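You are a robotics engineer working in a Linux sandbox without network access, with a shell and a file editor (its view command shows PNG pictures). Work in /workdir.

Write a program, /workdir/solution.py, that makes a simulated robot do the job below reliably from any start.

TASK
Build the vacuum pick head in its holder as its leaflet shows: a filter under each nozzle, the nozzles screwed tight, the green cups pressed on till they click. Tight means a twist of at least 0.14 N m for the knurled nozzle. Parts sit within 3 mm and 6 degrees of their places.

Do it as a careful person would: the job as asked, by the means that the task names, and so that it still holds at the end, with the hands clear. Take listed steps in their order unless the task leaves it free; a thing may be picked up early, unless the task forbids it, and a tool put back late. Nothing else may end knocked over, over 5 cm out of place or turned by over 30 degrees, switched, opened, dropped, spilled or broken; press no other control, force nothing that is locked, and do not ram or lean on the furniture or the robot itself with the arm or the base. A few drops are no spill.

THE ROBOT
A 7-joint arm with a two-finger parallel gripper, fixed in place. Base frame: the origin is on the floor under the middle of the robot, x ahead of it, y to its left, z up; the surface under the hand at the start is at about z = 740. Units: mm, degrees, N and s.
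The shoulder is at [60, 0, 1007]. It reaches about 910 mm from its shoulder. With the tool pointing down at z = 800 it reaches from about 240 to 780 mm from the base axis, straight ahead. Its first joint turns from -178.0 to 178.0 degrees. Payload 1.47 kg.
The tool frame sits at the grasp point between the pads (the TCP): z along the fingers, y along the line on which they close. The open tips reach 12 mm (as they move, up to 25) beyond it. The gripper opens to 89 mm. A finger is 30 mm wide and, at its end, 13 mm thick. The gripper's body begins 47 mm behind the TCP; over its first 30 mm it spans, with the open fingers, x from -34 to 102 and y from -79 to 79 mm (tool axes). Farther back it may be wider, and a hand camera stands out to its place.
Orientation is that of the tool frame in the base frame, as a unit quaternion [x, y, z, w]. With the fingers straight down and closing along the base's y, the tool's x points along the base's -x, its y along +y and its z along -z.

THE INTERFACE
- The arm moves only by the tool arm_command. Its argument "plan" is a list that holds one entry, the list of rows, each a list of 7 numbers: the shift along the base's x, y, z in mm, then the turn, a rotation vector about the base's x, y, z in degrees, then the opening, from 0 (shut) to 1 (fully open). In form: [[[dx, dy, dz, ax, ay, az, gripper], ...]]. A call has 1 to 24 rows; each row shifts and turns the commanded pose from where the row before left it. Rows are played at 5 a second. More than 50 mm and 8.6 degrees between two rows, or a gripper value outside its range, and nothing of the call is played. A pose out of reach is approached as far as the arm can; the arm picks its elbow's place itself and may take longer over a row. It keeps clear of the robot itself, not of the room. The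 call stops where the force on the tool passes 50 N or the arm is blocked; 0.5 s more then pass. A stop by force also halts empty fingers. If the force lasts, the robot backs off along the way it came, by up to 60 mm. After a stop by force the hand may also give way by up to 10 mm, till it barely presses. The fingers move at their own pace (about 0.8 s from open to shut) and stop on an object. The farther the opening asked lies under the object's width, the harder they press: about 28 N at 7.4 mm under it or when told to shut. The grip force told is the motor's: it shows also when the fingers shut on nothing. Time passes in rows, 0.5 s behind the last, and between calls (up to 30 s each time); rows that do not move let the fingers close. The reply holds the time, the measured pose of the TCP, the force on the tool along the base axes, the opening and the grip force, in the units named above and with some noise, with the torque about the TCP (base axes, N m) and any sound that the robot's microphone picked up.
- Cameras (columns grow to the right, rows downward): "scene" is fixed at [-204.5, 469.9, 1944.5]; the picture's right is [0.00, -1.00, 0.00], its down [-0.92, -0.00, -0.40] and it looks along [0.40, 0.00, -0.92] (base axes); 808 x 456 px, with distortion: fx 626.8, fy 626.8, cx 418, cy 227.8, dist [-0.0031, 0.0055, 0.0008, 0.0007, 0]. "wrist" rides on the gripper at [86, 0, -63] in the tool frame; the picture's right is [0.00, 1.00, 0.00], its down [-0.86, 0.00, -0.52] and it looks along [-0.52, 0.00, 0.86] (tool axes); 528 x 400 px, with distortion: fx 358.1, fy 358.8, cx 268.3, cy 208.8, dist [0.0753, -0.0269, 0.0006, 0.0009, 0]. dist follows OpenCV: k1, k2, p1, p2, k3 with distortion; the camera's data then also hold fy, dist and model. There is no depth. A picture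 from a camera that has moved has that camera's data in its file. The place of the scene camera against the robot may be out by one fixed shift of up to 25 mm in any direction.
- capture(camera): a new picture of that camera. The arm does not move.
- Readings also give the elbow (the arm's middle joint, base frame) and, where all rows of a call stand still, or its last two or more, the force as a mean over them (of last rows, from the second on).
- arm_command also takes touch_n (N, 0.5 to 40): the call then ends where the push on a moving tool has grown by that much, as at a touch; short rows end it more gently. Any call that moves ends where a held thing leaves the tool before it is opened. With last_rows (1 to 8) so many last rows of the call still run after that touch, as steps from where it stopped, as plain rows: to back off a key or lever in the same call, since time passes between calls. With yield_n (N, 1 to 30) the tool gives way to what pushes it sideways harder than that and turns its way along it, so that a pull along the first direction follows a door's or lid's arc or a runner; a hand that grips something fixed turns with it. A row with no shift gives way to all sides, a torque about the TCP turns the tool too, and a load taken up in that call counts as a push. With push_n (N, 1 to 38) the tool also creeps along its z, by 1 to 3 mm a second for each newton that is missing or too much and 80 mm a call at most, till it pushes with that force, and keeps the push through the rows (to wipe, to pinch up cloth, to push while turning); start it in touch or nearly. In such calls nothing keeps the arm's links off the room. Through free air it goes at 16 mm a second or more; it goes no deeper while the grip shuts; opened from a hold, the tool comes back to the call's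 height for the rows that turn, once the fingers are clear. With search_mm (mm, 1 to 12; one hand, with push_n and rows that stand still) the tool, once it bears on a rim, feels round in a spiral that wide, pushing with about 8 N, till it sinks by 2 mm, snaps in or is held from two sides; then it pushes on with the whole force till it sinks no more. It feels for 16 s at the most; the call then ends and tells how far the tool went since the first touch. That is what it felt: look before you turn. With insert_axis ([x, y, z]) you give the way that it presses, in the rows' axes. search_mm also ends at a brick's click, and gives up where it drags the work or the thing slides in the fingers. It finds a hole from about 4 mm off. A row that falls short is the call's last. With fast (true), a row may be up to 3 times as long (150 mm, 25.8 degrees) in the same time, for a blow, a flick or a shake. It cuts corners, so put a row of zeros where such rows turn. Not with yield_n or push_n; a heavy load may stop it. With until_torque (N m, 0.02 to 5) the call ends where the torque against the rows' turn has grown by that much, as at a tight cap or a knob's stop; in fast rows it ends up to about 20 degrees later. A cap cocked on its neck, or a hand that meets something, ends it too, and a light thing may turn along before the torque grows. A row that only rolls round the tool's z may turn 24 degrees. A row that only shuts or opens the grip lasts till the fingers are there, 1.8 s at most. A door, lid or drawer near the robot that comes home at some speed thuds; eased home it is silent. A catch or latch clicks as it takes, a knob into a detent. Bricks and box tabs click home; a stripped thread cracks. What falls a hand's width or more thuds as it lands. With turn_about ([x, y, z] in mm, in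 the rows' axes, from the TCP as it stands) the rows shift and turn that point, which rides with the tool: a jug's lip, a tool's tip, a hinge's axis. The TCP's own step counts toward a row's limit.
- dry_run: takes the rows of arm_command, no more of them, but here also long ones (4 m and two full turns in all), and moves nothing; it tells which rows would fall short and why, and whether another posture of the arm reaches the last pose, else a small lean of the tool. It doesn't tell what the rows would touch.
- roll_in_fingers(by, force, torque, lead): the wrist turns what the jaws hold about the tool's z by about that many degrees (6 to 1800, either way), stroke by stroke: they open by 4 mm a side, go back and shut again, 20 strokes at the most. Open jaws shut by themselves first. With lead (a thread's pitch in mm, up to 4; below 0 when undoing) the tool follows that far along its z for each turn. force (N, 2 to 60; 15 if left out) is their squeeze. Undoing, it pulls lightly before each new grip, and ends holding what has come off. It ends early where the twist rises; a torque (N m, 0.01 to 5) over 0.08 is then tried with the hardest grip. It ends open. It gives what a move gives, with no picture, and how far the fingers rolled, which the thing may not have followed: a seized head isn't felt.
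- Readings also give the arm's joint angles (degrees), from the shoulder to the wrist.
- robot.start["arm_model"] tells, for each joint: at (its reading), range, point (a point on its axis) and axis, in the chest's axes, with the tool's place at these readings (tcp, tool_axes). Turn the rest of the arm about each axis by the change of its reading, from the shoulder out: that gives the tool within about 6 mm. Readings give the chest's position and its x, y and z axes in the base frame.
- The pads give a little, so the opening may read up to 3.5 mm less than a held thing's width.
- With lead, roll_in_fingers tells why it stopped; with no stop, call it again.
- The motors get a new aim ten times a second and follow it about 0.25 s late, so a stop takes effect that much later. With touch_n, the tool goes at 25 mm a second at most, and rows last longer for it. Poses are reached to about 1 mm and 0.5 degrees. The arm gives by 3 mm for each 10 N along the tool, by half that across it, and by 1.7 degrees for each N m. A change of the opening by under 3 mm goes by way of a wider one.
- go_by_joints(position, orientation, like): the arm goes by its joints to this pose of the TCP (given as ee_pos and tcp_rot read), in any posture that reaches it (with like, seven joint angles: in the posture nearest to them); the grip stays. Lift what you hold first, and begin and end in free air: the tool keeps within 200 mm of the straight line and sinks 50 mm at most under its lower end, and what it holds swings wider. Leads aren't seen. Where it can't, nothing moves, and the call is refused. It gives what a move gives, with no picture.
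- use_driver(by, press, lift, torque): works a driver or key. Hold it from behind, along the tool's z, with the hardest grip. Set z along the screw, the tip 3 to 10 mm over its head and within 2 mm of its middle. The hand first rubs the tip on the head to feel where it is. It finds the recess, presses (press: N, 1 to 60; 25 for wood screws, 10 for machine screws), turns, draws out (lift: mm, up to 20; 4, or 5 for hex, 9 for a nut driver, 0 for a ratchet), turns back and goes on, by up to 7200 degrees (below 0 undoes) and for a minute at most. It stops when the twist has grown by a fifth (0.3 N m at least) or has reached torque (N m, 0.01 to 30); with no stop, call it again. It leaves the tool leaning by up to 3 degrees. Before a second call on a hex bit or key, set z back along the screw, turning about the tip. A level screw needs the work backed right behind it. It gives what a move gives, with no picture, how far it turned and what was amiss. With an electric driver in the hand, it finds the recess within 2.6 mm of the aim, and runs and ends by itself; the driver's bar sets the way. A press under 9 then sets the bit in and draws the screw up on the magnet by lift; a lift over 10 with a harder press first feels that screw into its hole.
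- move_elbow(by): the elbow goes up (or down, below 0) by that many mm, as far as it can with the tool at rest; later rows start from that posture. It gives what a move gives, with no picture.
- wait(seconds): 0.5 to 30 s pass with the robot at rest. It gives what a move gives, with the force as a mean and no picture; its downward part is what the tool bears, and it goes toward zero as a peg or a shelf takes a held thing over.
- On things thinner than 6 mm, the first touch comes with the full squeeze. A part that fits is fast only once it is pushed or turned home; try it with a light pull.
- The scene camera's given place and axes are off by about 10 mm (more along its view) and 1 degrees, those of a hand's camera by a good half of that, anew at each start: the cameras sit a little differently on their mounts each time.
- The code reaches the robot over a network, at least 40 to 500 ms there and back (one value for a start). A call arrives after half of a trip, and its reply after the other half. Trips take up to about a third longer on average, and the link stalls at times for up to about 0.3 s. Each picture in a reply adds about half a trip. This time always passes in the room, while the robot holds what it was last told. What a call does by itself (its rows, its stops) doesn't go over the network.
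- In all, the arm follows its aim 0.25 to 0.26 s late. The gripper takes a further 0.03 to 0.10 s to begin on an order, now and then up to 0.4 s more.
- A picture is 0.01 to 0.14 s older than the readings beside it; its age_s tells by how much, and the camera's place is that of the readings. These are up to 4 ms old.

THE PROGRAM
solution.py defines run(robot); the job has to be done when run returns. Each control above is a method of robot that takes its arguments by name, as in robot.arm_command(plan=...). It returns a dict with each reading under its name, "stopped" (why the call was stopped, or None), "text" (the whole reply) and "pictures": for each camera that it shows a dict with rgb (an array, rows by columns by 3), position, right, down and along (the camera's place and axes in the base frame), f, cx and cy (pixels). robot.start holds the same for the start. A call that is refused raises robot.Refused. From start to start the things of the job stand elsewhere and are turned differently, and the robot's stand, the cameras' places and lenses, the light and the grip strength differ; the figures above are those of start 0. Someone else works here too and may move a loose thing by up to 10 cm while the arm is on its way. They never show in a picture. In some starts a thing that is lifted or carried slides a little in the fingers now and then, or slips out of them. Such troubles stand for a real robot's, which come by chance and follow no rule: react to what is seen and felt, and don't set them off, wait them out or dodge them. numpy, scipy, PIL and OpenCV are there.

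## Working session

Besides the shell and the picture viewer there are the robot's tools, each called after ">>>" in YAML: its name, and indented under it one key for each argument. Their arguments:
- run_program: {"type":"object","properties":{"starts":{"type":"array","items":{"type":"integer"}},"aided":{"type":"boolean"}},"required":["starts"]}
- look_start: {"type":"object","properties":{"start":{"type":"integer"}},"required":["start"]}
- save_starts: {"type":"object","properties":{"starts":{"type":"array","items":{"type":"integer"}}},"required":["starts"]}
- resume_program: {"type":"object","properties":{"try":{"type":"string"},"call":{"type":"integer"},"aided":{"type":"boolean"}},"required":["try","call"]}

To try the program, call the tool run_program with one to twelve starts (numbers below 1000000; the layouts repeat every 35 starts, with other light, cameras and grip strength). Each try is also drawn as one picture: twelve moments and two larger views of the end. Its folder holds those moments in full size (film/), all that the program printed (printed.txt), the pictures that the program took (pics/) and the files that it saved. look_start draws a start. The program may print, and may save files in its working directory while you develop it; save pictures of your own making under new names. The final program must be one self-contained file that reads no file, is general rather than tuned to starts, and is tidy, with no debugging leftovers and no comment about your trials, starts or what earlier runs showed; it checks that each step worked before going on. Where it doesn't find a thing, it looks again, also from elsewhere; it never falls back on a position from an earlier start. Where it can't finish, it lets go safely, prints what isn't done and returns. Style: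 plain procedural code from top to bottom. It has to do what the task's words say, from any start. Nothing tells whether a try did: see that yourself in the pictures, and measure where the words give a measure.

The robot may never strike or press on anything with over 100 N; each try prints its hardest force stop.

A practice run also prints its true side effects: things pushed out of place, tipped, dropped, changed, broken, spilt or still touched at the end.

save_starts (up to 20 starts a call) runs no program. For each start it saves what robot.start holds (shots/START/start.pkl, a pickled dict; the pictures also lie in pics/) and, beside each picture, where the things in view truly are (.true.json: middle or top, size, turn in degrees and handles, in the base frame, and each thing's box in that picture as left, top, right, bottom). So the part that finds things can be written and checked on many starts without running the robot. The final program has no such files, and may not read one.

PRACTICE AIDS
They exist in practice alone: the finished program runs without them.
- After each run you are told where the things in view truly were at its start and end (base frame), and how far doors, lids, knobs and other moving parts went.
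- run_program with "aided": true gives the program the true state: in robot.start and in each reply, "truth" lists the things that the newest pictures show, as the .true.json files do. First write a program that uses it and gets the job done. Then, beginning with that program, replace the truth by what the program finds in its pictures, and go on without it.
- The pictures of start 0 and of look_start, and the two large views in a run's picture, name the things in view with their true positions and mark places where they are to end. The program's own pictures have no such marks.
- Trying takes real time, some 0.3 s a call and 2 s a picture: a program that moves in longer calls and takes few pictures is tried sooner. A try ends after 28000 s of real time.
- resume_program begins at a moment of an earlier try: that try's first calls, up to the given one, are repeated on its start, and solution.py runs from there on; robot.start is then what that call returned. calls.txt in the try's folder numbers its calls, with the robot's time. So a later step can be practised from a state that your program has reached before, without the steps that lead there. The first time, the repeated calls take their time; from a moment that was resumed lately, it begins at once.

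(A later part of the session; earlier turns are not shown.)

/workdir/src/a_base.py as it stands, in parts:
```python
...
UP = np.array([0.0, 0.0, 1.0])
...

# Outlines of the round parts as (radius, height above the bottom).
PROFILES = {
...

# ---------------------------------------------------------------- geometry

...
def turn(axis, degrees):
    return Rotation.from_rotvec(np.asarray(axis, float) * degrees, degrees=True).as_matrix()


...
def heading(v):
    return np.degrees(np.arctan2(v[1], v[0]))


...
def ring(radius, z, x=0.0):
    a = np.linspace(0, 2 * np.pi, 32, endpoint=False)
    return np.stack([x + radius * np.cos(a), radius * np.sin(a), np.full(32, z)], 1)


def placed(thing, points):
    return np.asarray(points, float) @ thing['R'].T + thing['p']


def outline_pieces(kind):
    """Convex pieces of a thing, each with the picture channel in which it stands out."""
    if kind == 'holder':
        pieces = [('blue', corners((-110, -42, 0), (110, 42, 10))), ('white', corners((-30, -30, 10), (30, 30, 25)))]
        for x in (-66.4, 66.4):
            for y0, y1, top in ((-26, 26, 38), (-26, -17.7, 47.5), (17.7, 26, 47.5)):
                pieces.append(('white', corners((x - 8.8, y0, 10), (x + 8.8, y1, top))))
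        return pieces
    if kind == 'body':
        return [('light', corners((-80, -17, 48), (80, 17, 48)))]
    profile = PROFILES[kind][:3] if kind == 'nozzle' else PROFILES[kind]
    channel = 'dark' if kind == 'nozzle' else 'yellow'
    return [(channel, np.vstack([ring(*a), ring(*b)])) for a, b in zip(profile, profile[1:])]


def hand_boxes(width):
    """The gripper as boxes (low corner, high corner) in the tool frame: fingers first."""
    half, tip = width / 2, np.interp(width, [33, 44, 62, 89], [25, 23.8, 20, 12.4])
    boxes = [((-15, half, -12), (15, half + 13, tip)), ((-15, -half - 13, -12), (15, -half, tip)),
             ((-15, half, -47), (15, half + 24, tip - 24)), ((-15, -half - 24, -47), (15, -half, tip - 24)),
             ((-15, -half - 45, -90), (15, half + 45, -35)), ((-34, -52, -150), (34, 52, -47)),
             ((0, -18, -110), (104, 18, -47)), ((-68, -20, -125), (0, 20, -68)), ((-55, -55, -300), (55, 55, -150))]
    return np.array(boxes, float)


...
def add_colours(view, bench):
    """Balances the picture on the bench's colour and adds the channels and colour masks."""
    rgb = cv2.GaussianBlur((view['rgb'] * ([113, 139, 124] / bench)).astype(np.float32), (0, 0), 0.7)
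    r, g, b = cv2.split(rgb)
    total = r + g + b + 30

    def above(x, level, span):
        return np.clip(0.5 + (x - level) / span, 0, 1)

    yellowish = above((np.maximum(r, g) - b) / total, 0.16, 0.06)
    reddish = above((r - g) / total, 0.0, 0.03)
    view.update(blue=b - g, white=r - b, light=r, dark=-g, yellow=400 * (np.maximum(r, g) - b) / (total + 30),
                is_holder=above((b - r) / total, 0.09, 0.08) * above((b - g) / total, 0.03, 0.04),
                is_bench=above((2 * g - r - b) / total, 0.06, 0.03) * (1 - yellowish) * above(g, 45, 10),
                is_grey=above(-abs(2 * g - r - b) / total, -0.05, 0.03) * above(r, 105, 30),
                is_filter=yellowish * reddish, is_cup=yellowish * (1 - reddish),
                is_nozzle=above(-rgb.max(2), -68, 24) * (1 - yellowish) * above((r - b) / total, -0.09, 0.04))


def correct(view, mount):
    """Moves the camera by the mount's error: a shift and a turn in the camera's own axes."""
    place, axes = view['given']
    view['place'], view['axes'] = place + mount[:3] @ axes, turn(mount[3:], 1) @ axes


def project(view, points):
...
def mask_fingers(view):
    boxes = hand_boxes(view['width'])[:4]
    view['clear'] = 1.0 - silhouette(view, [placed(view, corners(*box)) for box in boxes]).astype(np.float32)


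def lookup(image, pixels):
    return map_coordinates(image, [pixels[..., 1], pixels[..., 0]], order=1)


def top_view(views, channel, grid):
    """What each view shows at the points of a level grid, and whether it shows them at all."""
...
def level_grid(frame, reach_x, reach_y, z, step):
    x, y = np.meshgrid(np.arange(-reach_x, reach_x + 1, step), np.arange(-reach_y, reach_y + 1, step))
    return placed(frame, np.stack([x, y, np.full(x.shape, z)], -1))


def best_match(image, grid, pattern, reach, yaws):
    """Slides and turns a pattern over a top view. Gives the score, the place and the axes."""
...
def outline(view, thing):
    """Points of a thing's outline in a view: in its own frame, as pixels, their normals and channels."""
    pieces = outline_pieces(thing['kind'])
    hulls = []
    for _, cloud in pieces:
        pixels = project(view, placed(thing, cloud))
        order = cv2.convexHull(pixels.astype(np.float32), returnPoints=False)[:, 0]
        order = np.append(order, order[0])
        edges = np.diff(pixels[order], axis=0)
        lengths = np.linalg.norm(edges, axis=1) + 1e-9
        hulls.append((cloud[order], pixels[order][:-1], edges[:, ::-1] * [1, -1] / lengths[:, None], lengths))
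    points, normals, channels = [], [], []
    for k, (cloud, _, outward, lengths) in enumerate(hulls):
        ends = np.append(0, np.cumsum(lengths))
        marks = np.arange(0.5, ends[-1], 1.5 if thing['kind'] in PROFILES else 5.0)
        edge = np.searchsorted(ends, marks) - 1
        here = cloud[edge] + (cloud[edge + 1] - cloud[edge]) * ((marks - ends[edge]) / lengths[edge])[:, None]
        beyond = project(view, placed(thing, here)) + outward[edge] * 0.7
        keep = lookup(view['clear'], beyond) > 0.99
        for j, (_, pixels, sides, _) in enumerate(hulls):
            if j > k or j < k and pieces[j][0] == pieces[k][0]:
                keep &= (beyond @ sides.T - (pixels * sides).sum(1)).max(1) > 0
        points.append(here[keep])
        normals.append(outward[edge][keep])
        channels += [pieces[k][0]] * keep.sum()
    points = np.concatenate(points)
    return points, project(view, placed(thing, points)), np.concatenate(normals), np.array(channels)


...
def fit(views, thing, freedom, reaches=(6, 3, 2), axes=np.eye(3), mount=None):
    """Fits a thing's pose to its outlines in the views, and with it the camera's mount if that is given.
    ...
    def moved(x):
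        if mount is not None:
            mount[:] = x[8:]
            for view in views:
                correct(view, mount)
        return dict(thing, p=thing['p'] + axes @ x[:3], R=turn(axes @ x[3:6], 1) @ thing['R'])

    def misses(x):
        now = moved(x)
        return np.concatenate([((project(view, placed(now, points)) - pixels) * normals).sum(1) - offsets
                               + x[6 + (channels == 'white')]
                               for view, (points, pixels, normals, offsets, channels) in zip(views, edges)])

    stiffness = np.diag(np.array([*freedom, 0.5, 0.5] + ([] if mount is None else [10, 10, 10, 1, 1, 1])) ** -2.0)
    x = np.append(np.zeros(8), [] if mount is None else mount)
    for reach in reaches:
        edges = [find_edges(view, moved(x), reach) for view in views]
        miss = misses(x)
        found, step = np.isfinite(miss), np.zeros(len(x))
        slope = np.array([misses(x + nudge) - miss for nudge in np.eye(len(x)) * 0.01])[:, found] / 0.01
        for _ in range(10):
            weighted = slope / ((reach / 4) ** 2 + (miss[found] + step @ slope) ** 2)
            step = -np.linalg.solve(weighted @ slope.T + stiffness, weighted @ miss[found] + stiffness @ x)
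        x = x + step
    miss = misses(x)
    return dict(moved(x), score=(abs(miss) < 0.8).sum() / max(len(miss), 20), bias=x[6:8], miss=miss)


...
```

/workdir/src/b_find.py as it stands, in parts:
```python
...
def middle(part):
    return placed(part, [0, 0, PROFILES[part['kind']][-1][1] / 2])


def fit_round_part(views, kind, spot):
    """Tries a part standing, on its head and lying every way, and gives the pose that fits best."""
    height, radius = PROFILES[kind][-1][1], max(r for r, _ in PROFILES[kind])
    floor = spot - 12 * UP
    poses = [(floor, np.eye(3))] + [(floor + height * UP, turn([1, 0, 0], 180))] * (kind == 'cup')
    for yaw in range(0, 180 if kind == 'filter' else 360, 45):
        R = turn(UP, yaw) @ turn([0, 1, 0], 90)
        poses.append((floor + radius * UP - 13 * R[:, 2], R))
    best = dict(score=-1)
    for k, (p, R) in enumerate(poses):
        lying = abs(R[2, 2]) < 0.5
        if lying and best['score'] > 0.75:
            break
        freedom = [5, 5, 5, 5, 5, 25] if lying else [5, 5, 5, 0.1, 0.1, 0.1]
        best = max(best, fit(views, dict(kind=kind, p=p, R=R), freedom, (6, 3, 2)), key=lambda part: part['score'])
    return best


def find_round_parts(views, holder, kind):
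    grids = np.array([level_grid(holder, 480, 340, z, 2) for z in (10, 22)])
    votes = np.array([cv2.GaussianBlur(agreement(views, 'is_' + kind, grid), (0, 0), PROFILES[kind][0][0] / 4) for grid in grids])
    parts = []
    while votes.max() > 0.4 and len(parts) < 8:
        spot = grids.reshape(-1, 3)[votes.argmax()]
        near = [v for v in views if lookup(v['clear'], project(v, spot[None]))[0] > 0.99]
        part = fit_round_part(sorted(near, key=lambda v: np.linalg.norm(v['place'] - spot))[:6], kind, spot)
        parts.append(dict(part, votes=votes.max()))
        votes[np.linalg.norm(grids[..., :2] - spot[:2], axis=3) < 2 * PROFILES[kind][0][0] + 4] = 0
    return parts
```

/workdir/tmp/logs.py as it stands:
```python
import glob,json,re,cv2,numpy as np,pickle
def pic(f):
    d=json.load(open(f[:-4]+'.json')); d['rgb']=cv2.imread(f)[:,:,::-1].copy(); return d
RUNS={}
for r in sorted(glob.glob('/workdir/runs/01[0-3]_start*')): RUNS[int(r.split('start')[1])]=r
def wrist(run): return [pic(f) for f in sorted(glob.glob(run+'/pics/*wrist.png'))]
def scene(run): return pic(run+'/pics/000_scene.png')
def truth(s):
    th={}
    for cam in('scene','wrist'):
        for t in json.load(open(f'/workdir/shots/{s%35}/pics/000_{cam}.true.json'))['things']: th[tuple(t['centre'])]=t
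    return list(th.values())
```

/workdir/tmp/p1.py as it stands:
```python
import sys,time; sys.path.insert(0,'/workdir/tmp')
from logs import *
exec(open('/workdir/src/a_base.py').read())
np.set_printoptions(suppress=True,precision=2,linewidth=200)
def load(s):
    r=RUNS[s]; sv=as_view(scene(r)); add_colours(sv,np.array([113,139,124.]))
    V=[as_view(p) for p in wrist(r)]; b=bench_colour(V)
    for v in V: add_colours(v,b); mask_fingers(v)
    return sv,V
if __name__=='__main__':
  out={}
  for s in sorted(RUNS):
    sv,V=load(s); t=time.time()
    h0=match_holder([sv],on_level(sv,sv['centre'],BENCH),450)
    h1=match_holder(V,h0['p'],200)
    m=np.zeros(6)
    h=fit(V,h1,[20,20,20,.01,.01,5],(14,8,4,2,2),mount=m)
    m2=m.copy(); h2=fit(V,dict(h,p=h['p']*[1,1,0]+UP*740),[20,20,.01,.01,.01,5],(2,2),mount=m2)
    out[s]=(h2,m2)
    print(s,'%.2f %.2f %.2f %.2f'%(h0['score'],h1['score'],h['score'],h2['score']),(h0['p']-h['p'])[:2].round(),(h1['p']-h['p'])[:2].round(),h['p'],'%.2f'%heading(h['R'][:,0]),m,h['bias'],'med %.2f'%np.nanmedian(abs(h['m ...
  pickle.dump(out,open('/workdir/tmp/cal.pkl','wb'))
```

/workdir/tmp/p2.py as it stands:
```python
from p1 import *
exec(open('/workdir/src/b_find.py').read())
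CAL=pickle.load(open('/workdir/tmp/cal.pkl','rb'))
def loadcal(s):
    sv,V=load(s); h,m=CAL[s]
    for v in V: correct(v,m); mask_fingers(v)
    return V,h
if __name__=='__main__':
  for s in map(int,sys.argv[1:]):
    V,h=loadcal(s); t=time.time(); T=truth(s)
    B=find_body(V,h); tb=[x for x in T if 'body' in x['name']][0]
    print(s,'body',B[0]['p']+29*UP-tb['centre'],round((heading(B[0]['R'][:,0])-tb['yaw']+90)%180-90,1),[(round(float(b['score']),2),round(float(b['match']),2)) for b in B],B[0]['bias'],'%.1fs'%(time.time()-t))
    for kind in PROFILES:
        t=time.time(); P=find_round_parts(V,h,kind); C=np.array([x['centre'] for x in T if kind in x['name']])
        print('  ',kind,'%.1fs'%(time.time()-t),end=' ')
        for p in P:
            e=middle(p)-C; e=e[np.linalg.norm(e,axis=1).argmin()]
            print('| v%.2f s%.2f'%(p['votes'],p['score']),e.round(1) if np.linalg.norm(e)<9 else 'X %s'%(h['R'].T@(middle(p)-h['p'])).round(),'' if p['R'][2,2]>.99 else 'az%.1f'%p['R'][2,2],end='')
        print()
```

View /workdir/tmp/a.png

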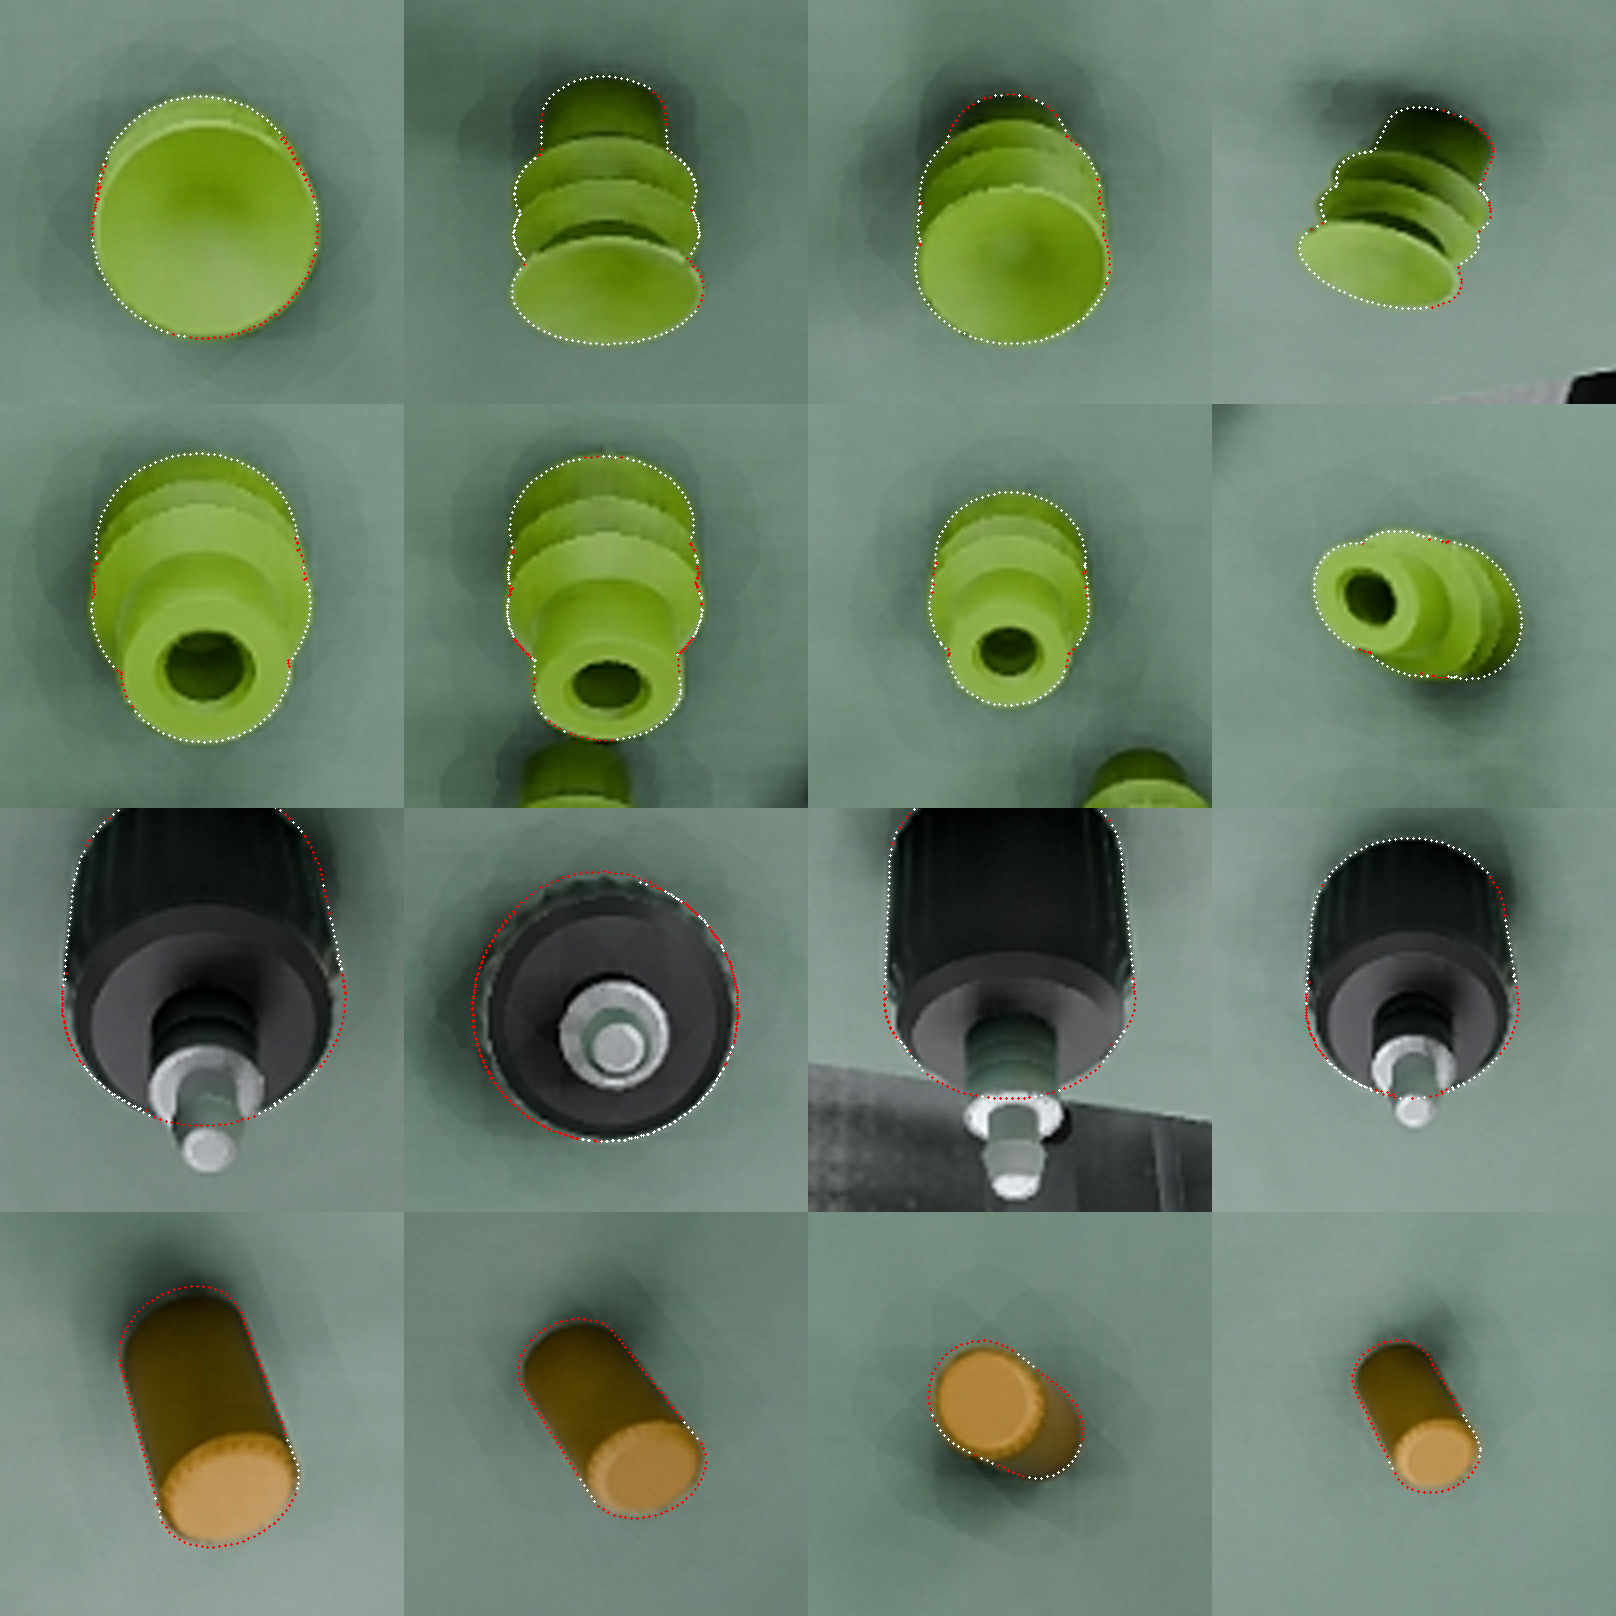

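```bash
cd /workdir; python3 - <<'E'
s=open('src/a_base.py').read()
a=s.index("# Outlines of the round"); b=s.index("# ---------------------------------------------------------------- geometry")
s=s[:a]+'''# The round parts as convex pieces, each a list of (radius, height above the bottom).
PROFILES = {
    'filter': [[(5.2, 0), (6, 0.8), (6, 23.2), (5.2, 24)]],
    'nozzle': [[(14, 0), (15, 2), (15, 23), (12, 29)], [(5.5, 29), (5.5, 40)], [(3.2, 40), (3.2, 49)]],
    'cup': [[(7.7, 0), (7.7, 9)], [(7.7, 9), (10.8, 12), (8, 15)], [(8, 15), (10.8, 18), (8, 21)],
            [(8, 21), (10.8, 25.3), (10.8, 26)]],
}
HEIGHT = {'body': 58.0, 'filter': 24.0, 'nozzle': 49.0, 'cup': 26.0}
RADIUS = {'body': 17.0, 'filter': 6.0, 'nozzle': 15.0, 'cup': 10.6}


'''+s[b:]
a=s.index("    profile = PROFILES[kind][:3]"); b=s.index("def hand_boxes")
s=s[:a]+'''    channels = ['dark', 'none', 'none'] if kind == 'nozzle' else ['yellow'] * 4
    return [(channel, np.vstack([ring(*r) for r in piece])) for channel, piece in zip(channels, PROFILES[kind])]


'''+s[b:]
s=s.replace("yellow=400 * (np.maximum(r, g) - b) / (total + 30)","yellow=0.6 * np.maximum(r, g) - b")
s=s.replace("keep = lookup(view['clear'], beyond) > 0.99","keep = (lookup(view['clear'], beyond) > 0.99) & (pieces[k][0] != 'none')")
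open('src/a_base.py','w').write(s)
s=open('src/b_find.py').read()
s=s.replace("PROFILES[part['kind']][-1][1]","HEIGHT[part['kind']]").replace("PROFILES[kind][-1][1], max(r for r, _ in PROFILES[kind])","HEIGHT[kind], RADIUS[kind]").replace("PROFILES[kind][0][0]","RADIUS[kind]")
open('src/b_find.py','w').write(s)
E
cat > tmp/p4.py <<'E'
from p3 import *
import p1,p2
from scipy.optimize import minimize
sets={'cup':[([455,125,740],np.eye(3)),([670,150,766],turn([1,0,0],180)),([673,195,740],np.eye(3))],'nozzle':[([337,219,740],np.eye(3)),([648,245,740],np.eye(3))],'filter':[([395,247,740],np.eye(3)),([594,301,740],np.eye(3))]}
mk={'filter':(lambda d:[[(d[0]-d[1],0),(d[0],d[1]),(d[0],24-d[1]),(d[0]-d[1],24)]],[6,.8]),
'nozzle':(lambda d:[[(d[1],0),(d[0],d[2]),(d[0],d[3]),(d[4],d[5])],[(5.5,29),(5.5,40)],[(3.2,40),(3.2,49)]],[15,14,2,23,12,29]),
'cup':(lambda d:[[(d[0],0),(d[0],9)],[(7.7,9),(d[1],d[2]),(8,15)],[(8,15),(d[1],d[3]),(8,21)],[(8,21),(d[4],d[5]),(d[4],26)]],[7.7,10.8,12,18,10.8,25.3])}
for kind in sets:
    S=[]
    for c,R in sets[kind]:
        c=np.array(c,float); near=sorted([v for v in V if lookup(v['clear'],project(v,c[None]))[0]>.99],key=lambda v:np.linalg.norm(v['place']-c))[:8]
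        S.append((near,fit(near,dict(kind=kind,p=c,R=R),[5,5,5,.1,.1,.1])))
    def cost(d,show=False):
        PROFILES[kind]=mk[kind][0](d); F=[fit(n,p,[5,5,5,.1,.1,.1],(3,)) for n,p in S]
        m=np.concatenate([f['miss'] for f in F])
        if show: print(kind,np.array(d),[(f['p'].round(2).tolist(),round(float(f['score']),2),f['bias'][0].round(2)) for f in F])
        return np.nanmean(np.log1p((m/.5)**2))
    d0=np.array(mk[kind][1],float); cost(d0,1)
    r=minimize(cost,d0,method='Nelder-Mead',options=dict(maxfev=150,initial_simplex=np.vstack([d0,d0+np.eye(len(d0))*.5])))
    cost(r.x,1)
E
cd tmp; python3 p4.py
```

```text
['holder', 'holder', 'holder', 'holder', 'holder', 'holder', 'holder', 'holder', 'holder', 'body', 'body', 'body', 'body', 'body', 'noz', 'noz', 'noz', 'noz', 'cup', 'cup', 'cup', 'cup2', 'cup2', 'cup2', 'g', 'g', 'g', 'g', 'g', 'g']
cup [ 7.7 10.8 12.  18.  10.8 25.3] [([454.21, 124.87, 740.52], 0.86, np.float64(0.08)), ([669.39, 150.04, 766.34], 0.89, np.float64(0.07)), ([672.4, 195.34, 740.34], 0.84, np.float64(-0.01))]
cup [ 7.77 11.14 12.15 17.87 10.84 25.45] [([454.24, 124.86, 740.61], 0.91, np.float64(-0.17)), ([669.4, 150.05, 766.27], 0.94, np.float64(-0.18)), ([672.36, 195.28, 740.46], 0.88, np.float64(-0.25))]
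nozzle [15. 14.  2. 23. 12. 29.] [([336.43, 218.63, 739.82], 0.65, np.float64(-0.31)), ([647.46, 244.95, 739.87], 0.7, np.float64(-0.22))]
nozzle [16.38 15.76  0.65 21.83 14.96 28.19] [([336.46, 218.63, 739.67], 0.54, np.float64(-2.63)), ([647.5, 245.11, 739.64], 0.64, np.float64(-2.54))]
filter [6.  0.8] [([395.08, 246.65, 740.26], 0.73, np.float64(-0.58)), ([593.29, 301.23, 740.62], 0.97, np.float64(-0.57))]
filter [ 6.5  -1.33] [([394.93, 246.72, 740.47], 0.11, np.float64(-2.86)), ([593.27, 301.21, 740.66], 0.3, np.float64(-2.97))]
```

```bash
cd /workdir; python3 - <<'E'
s=open('src/a_base.py').read()
s=s.replace("""[[(7.7, 0), (7.7, 9)], [(7.7, 9), (10.8, 12), (8, 15)], [(8, 15), (10.8, 18), (8, 21)],
            [(8, 21), (10.8, 25.3), (10.8, 26)]]""","""[[(7.7, 0), (7.7, 9)], [(7.7, 9), (11, 12), (8, 15)], [(8, 15), (11, 18), (8, 21)],
            [(8, 21), (10.7, 25.5), (10.7, 26)]]""").replace("[(14, 0), (15, 2), (15, 23), (12, 29)]","[(14, 0), (14.7, 1.5), (14.7, 22), (12, 29)]")
s=s.replace("""    miss = misses(x)
    return dict(moved(x), score=(abs(miss) < 0.8).sum() / max(len(miss), 20), bias=x[6:8], miss=miss)
""","""    miss = misses(x)
    return dict(moved(x), score=(abs(miss) < 1).sum() / max(len(miss), 20), bias=x[6:8], miss=miss)
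""")
open('src/a_base.py','w').write(s)
E
cat > src/b_find.py <<'E'


def agreement(views, channel, grid):
    """The share of the views that show a colour at each point of a grid."""
    values, seen = top_view(views, channel, grid)
    return values.sum(0) / (seen.sum(0) + 0.3)


def views_of(views, spot, count=6):
    """The nearest views that show a spot."""
    showing = [view for view in views if lookup(view['clear'], project(view, spot[None]))[0] > 0.99]
    return sorted(showing, key=lambda view: np.linalg.norm(view['place'] - spot))[:count]


def middle(part):
    return placed(part, [0, 0, HEIGHT[part['kind']] / 2])


def bar_pattern(x, y):
    x, y = abs(x), abs(y)
    bar = (x < 80) & (y < 17)
    bosses = np.minimum(np.hypot(x, y), np.hypot(x - 56, y)) < 13
    return [(1, bar & ~bosses), (-0.6, (x < 80) & (y < 25) & ~bar), (-0.4, (x < 90) & (y < 17) & ~bar)]


def find_body(views, holder):
    grid = level_grid(holder, 480, 340, 48, 2.5)
    grey = agreement(views, 'is_grey', grid) ** 2
    for _ in range(3):
        _, p, R = best_match(grey, grid, bar_pattern, 95, range(0, 180, 4))
        body = fit(views_of(views, p, 8), dict(kind='body', p=p - 48 * UP, R=R), [10, 10, 5, 1, 1, 5], (7, 4, 2, 2))
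        if body['score'] > 0.65:
            return [body]
        grey[np.linalg.norm(grid - p, axis=2) < 45] = 0
    return []


def fit_round_part(views, kind, spot):
    """Tries a part standing, on its head and lying every way, and gives the pose that fits best."""
    floor = spot - 11 * UP
    poses = [(floor, np.eye(3))] + [(floor + HEIGHT[kind] * UP, turn([1, 0, 0], 180))] * (kind == 'cup')
    for yaw in range(0, 180 if kind == 'filter' else 360, 45):
        R = turn(UP, yaw) @ turn([0, 1, 0], 90)
        poses.append((floor + RADIUS[kind] * UP - 13 * R[:, 2], R))
    best = dict(score=-1)
    for p, R in poses:
        lying = abs(R[2, 2]) < 0.5
        if lying and best['score'] > 0.8 and abs(best['R'][2, 2]) > 0.5:
            break
        freedom = [5, 5, 5, 5, 5, 25] if lying else [5, 5, 5, 0.1, 0.1, 0.1]
        part = fit(views, dict(kind=kind, p=p, R=R), freedom, (6, 4, 3, 2))
        best = max(best, part, key=lambda candidate: candidate['score'])
    return best


def stands_alone(views, part):
    """Whether the part's colour ends at its outline, as that of a plug on its hose does not."""
    spills = []
    for view in views:
        _, pixels, normals, _ = outline(view, part)
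        spills.append((lookup(view['is_' + part['kind']], pixels + 4 * normals) > 0.5).sum() / (len(pixels) + 1))
    part['spill'] = np.median(spills)
    return part['kind'] == 'nozzle' or np.median(spills) < 0.03


def find_round_parts(views, holder, kind, count):
    grids = np.array([level_grid(holder, 480, 340, z, 2) for z in (10, 22)])
    ground = np.maximum(agreement(views, 'is_bench', grids[0]), agreement(views, 'is_holder', grids[0]))
    on_bench = cv2.blur(ground, (41, 41)) > 0.25
    votes = np.array([cv2.GaussianBlur(agreement(views, 'is_' + kind, grid), (0, 0), RADIUS[kind] / 4) * on_bench
                      for grid in grids])
    parts = []
    for _ in range(15):
        if len(parts) == count or votes.max() < 0.45:
            break
        spot = grids.reshape(-1, 3)[votes.argmax()]
        near = views_of(views, spot)
        part = fit_round_part(near, kind, spot) if len(near) > 1 else dict(score=0)
        part['votes'] = votes.max()
        new = part['score'] > 0.62 and all(np.linalg.norm(middle(part) - middle(p)) > 10 for p in parts)
        if new and stands_alone(near, part):
            parts.append(part)
        elif part['score'] > 0.5: print('      rejected', kind, round(part['score'], 2), part.get('spill'), (holder['R'].T @ (spot - holder['p'])).round())
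        votes[np.linalg.norm(grids[..., :2] - spot[:2], axis=3) < RADIUS[kind] + 8] = 0
    return parts


def foot_pattern(x, y):
    along, behind = abs(x) < 210, (y > 0) & (y < 16)
    return [(1, along & (y < 0) & (y > -10)), (-1, along & behind), (0.2, ~along & (abs(x) < 225) & behind)]


def find_leaflet(views, holder):
    """The middle of the leaflet's foot line, with y pointing the way that it leans."""
    grid = level_grid(holder, 480, 340, 0, 2.5)[136:]
    green = np.minimum(agreement(views, 'is_bench', grid) * 3, 1)
    ahead = heading(holder['R'][:, 0]) - heading(grid[0, 1] - grid[0, 0])
    score, p, R = best_match(green, grid, foot_pattern, 230, ahead + np.arange(-20, 20.1, 1))
    return dict(p=p, R=R, score=score)


def find_clutter(views, holder, parts):
    """Points of the low things on the bench: all that no view shows the bench through."""
    grid = level_grid(holder, 480, 340, 0, 3)
    bare = top_view(views, 'is_bench', grid)[0].max(0) > 0.7
    bench = cv2.morphologyEx(bare.astype(np.uint8), cv2.MORPH_OPEN, np.ones((7, 7)))
    hull = cv2.fillConvexPoly(np.zeros_like(bench), cv2.convexHull(cv2.findNonZero(bench)), 1)
    solid = ~bare & (cv2.erode(hull, np.ones((5, 5))) > 0)
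    local = (grid - holder['p']) @ holder['R']
    solid &= (abs(local[..., 0]) > 114) | (abs(local[..., 1]) > 46)
    for part in parts:
        solid &= np.linalg.norm((grid - placed(part, [0, 0, 13]))[..., :2], axis=2) > RADIUS[part['kind']] + 9
    points, tops = grid[solid], []
    for _ in range(20):
        points = points + 3 * UP
        open_air = np.max([lookup(v['is_bench'] * v['clear'], project(v, points)) for v in views], 0) > 0.7
        tops.append(points[open_air] - 1.5 * UP)
        points = points[~open_air]
    return np.concatenate(tops + [points]), bare, grid
E
cat > tmp/p2.py <<'E'
from p1 import *
exec(open('/workdir/src/b_find.py').read())
CAL=pickle.load(open('/workdir/tmp/cal.pkl','rb'))
def loadcal(s):
    sv,V=load(s); h,m=CAL[s]
    for v in V: correct(v,m); mask_fingers(v)
    return V,h
if __name__=='__main__':
  for s in map(int,sys.argv[1:]):
    V,h=loadcal(s); t=time.time(); T=truth(s)
    parts=find_body(V,h); out='%d '%s
    for kind in PROFILES: parts+=find_round_parts(V,h,kind,3)
    t1=time.time()-t; worst=0
    for p in parts:
        C=np.array([x['centre'] for x in T if p['kind'] in x['name']])
        e=middle(p)-C; e=np.linalg.norm(e,axis=1).min(); worst=max(worst,e)
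        out+=p['kind'][0]+'%d'%(p['score']*100)+('' if e<3 else ' X')+('' if p['R'][2,2]>.99 else '(az%.1f)'%p['R'][2,2])+' '
    t=time.time(); L=find_leaflet(V,h); cl,bare,grid=find_clutter(V,h,parts)
    print(out,'' if len(parts)==10 else 'MISSING','worst %.1f'%worst,'%.1fs %.1fs'%(t1,time.time()-t),'leaf %.2f'%L['score'],L['p'][:2].round(),round(heading(L['R'][:,0])),placed(L,[0,72,0])[:2].round(),flush=True)
    pickle.dump((h,parts,L,cl,bare,grid),open(f'/workdir/tmp/w{s}.pkl','wb'))
E
cd tmp; export OMP_NUM_THREADS=1; (python3 p2.py 0 1 2 3 4 5 6 7 8 9 10 11 12 13 14 15 > o1.txt 2>&1 &  python3 p2.py 16 17 18 19 20 21 22 23 24 26 27 31 32 33 47 > o2.txt 2>&1; wait); cat o1.txt o2.txt
```

```text
0 b94 f100 f100 f100 n87 n89 n89 c94 c91 c89   worst 1.0 5.1s 1.2s leaf 1.07 [414. 626.] -45 [465. 677.]
1 b98 f100 f100 f100 n84 n89 n93 c91 c92 c96   worst 1.8 5.4s 1.2s leaf 1.09 [660. 378.] -45 [711. 429.]
2 b97 f100 f97 f98 n92 n87 n93 c94 c100 c90   worst 1.7 5.6s 1.1s leaf 1.10 [520. 519.] -45 [571. 570.]
3 b97 f100 f100 f78 X(az-0.0) n85 n91 n93 c97 c94 c93   worst 154.2 5.5s 1.0s leaf 1.06 [478. 657.] -45 [529. 708.]
4 b96 f95 f95 f98 n90 n88 n86 c86 c87 c94   worst 1.1 4.6s 0.9s leaf 1.13 [ 577. -374.] -134 [ 629. -424.]
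      rejected filter 0.67 0.03125 [-426.  -40.   10.]
5 b92 f96 f100 f100 n88 n81 n84 c93 c91 c90   worst 1.2 5.3s 0.7s leaf 1.08 [509. 597.] -45 [560. 648.]
6 b87 f98 f99 f100 n94 n89 n87 c93 c89 c89   worst 1.4 4.6s 0.9s leaf 1.10 [492. 593.] -45 [543. 644.]
7 b99 f100 f100 f100 n93 n91 n90 c98 c94 c97   worst 1.7 4.2s 0.8s leaf 1.09 [591. 448.] -45 [641. 499.]
      rejected filter 0.82 0.061685823754789273 [-428.  -40.   10.]
8 b95 f99 f96 f100 n95 n92 n89 c97 c94 c89   worst 1.4 6.5s 1.1s leaf 1.10 [495. 671.] -43 [544. 724.]
      rejected filter 0.79 0.0625 [-428.  -40.   10.]
      rejected filter 0.76 0.11336176261549395 [-440. -116.   10.]
9 b95 f98 f98 f90 n87 n95 n89 c93 c97 c97   worst 1.8 6.5s 1.0s leaf 1.12 [467. 694.] -46 [519. 744.]
10 b97 f100 f98 f98 n89 n89 n94 c98 c99(az-1.0) c98   worst 1.3 5.3s 1.1s leaf 1.12 [661. 378.] -45 [712. 429.]
11 b96 f100 f97 f100 n92 n94 n94 c88 c97 c74   worst 1.3 5.4s 0.8s leaf 1.10 [402. 726.] -46 [454. 776.]
      rejected filter 0.72 0.05386488131466829 [-426.  -38.   10.]
12 b89 f100 f98 f100 n97 n93 n91 c96 c98 c94   worst 1.4 4.1s 0.8s leaf 1.14 [778. 329.] -45 [829. 380.]
13 b93 f100 f100 f98 n91 n94 n89 c90 c93 c98   worst 1.5 4.2s 0.7s leaf 1.07 [520. 590.] -45 [571. 641.]
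      rejected filter 0.79 0.08235294117647059 [-428.  -40.   10.]
14 b93 f99 f100 f100 n88 n91 n91 c97 c98 c95   worst 1.9 4.1s 0.8s leaf 1.09 [203. 736.] 0 [203. 808.]
15 b93 f100 f100 f100 n92 n88 n95 c99 c98 c99   worst 1.5 4.0s 0.7s leaf 1.08 [447. 660.] -45 [498. 711.]
      rejected filter 0.87 0.09615384615384616 [-430. -116.   10.]
      rejected filter 0.77 0.09090909090909091 [-432.  -40.   10.]
16 b100 f99 f100 f100 n89 n83 n87 c95 c97 c97   worst 1.8 5.0s 1.0s leaf 1.09 [427. 616.] -5 [433. 688.]
      rejected filter 0.86 0.06436877076411959 [-428.  -40.   10.]
17 b96 f99 f100 f100 n87 n95 n90 c97 c98 c96   worst 1.6 5.4s 1.1s leaf 1.10 [414. 607.] -47 [467. 656.]
18 b86 f97 f99 f96 n94 n85 n93 c95 c94 c93   worst 1.7 5.1s 0.9s leaf 1.15 [535. 562.] -44 [585. 613.]
19 b89 f100 f98 f100 n88 n92 n85 c94 c98 c91   worst 1.4 5.5s 1.1s leaf 1.09 [518. 589.] -45 [569. 640.]
20 b97 f100 f97 f99 n88 n95 n87 c95 c98 c97   worst 1.4 4.6s 0.9s leaf 1.12 [640. 386.] -46 [692. 436.]
      rejected filter 0.79 0.04971590909090909 [-426.  -40.   10.]
21 b96 f100 f98 f100 n94 n94 n91 c95 c96 c98   worst 1.5 5.0s 0.9s leaf 1.08 [448. 660.] -45 [499. 711.]
22 b91 f99 f99 f99 n93 n88 n91 c97 c97 c98   worst 1.8 4.9s 0.9s leaf 1.10 [660. 293.] -45 [711. 344.]
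23 b92 f99 f100 f100 n94 n87 n96 c99 c95 c98   worst 1.7 5.3s 0.9s leaf 1.10 [475. 667.] -43 [524. 720.]
24 b96 f99 f100 f100 n86 n92 n86 c97 c97(az-1.0) c98   worst 1.8 6.1s 1.1s leaf 1.16 [434. 582.] -47 [486. 632.]
26 b86 f99 f97 f97 n96 n91 n92 c87 c94 c87   worst 1.2 6.0s 1.0s leaf 1.11 [432. 459.] -48 [485. 507.]
27 b95 f98 f98 f100 n88 n84 n89 c95 c89(az-0.0) c86   worst 1.4 7.7s 0.8s leaf 1.11 [452. 559.] -43 [501. 611.]
      rejected filter 0.85 0.051332288401253916 [-428.  -40.   10.]
31 b100 f100 f100 f100 n87 n92 n97 c98(az-1.0) c96 c92   worst 1.5 4.9s 0.7s leaf 1.10 [564. 607.] -45 [615. 658.]
32 b97 f95 f97 f99 n89 n91 n84 c93 c97(az-1.0) c93   worst 1.7 4.2s 0.8s leaf 1.16 [305. 675.] 1 [304. 747.]
33 b94 f100 f98 f100 n94 n94 n98 c99 c90 c98   worst 2.3 4.2s 0.7s leaf 1.11 [557. 626.] -45 [608. 677.]
      rejected filter 0.8 0.06971153846153846 [-428.  -40.   10.]
47 b93 f97 f98 f100 n94 n89 n89 c94 c98 c85   worst 1.6 4.2s 0.8s leaf 1.07 [777. 327.] -45 [828. 378.]
```

```bash
cd /workdir; cat > tmp/p5.py <<'E'
from p2 import *
ims=[];hm=[]
for s,ks in((0,(1,4,7,10)),(24,(1,4,6,9))):
    V,h=loadcal(s); h,parts,L,cl,bare,grid=pickle.load(open(f'/workdir/tmp/w{s}.pkl','rb'))
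    for k in ks:
        v=V[k]; im=v['rgb'][:,:,::-1].copy()
        t=np.linspace(0,1,60)[:,None]
        Q=np.array([[-210,145,265],[-210,0,0],[210,0,0],[210,145,265],[-210,145,265]])
        for a,b in zip(Q,Q[1:]):
            for q in project(v,placed(L,a+t*(b-a))): cv2.circle(im,tuple(np.round(q).astype(int)),1,(0,0,255),-1)
        cs,_=cv2.findContours((v['clear']<.5).astype(np.uint8),cv2.RETR_LIST,cv2.CHAIN_APPROX_NONE); cv2.drawContours(im,cs,-1,(0,255,255),1)
        ims.append(cv2.resize(im,None,fx=.9,fy=.9))
    H=np.zeros(bare.shape); loc=(cl-h['p'])@h['R']; H[np.round((loc[:,1]+340)/3).astype(int),np.round((loc[:,0]+480)/3).astype(int)]=loc[:,2]
    c=cv2.applyColorMap((H*4).astype(np.uint8),cv2.COLORMAP_JET); c[H==0]=0; c[bare]=(90,110,90)
    hm.append(cv2.resize(c[::-1],(950,672),interpolation=cv2.INTER_NEAREST))
cv2.imwrite('/workdir/tmp/a.png',np.vstack([np.hstack(ims[:4]),np.hstack(ims[4:]),np.hstack(hm)]))
E
cd tmp; python3 p5.py
```

```text
(no output)
```

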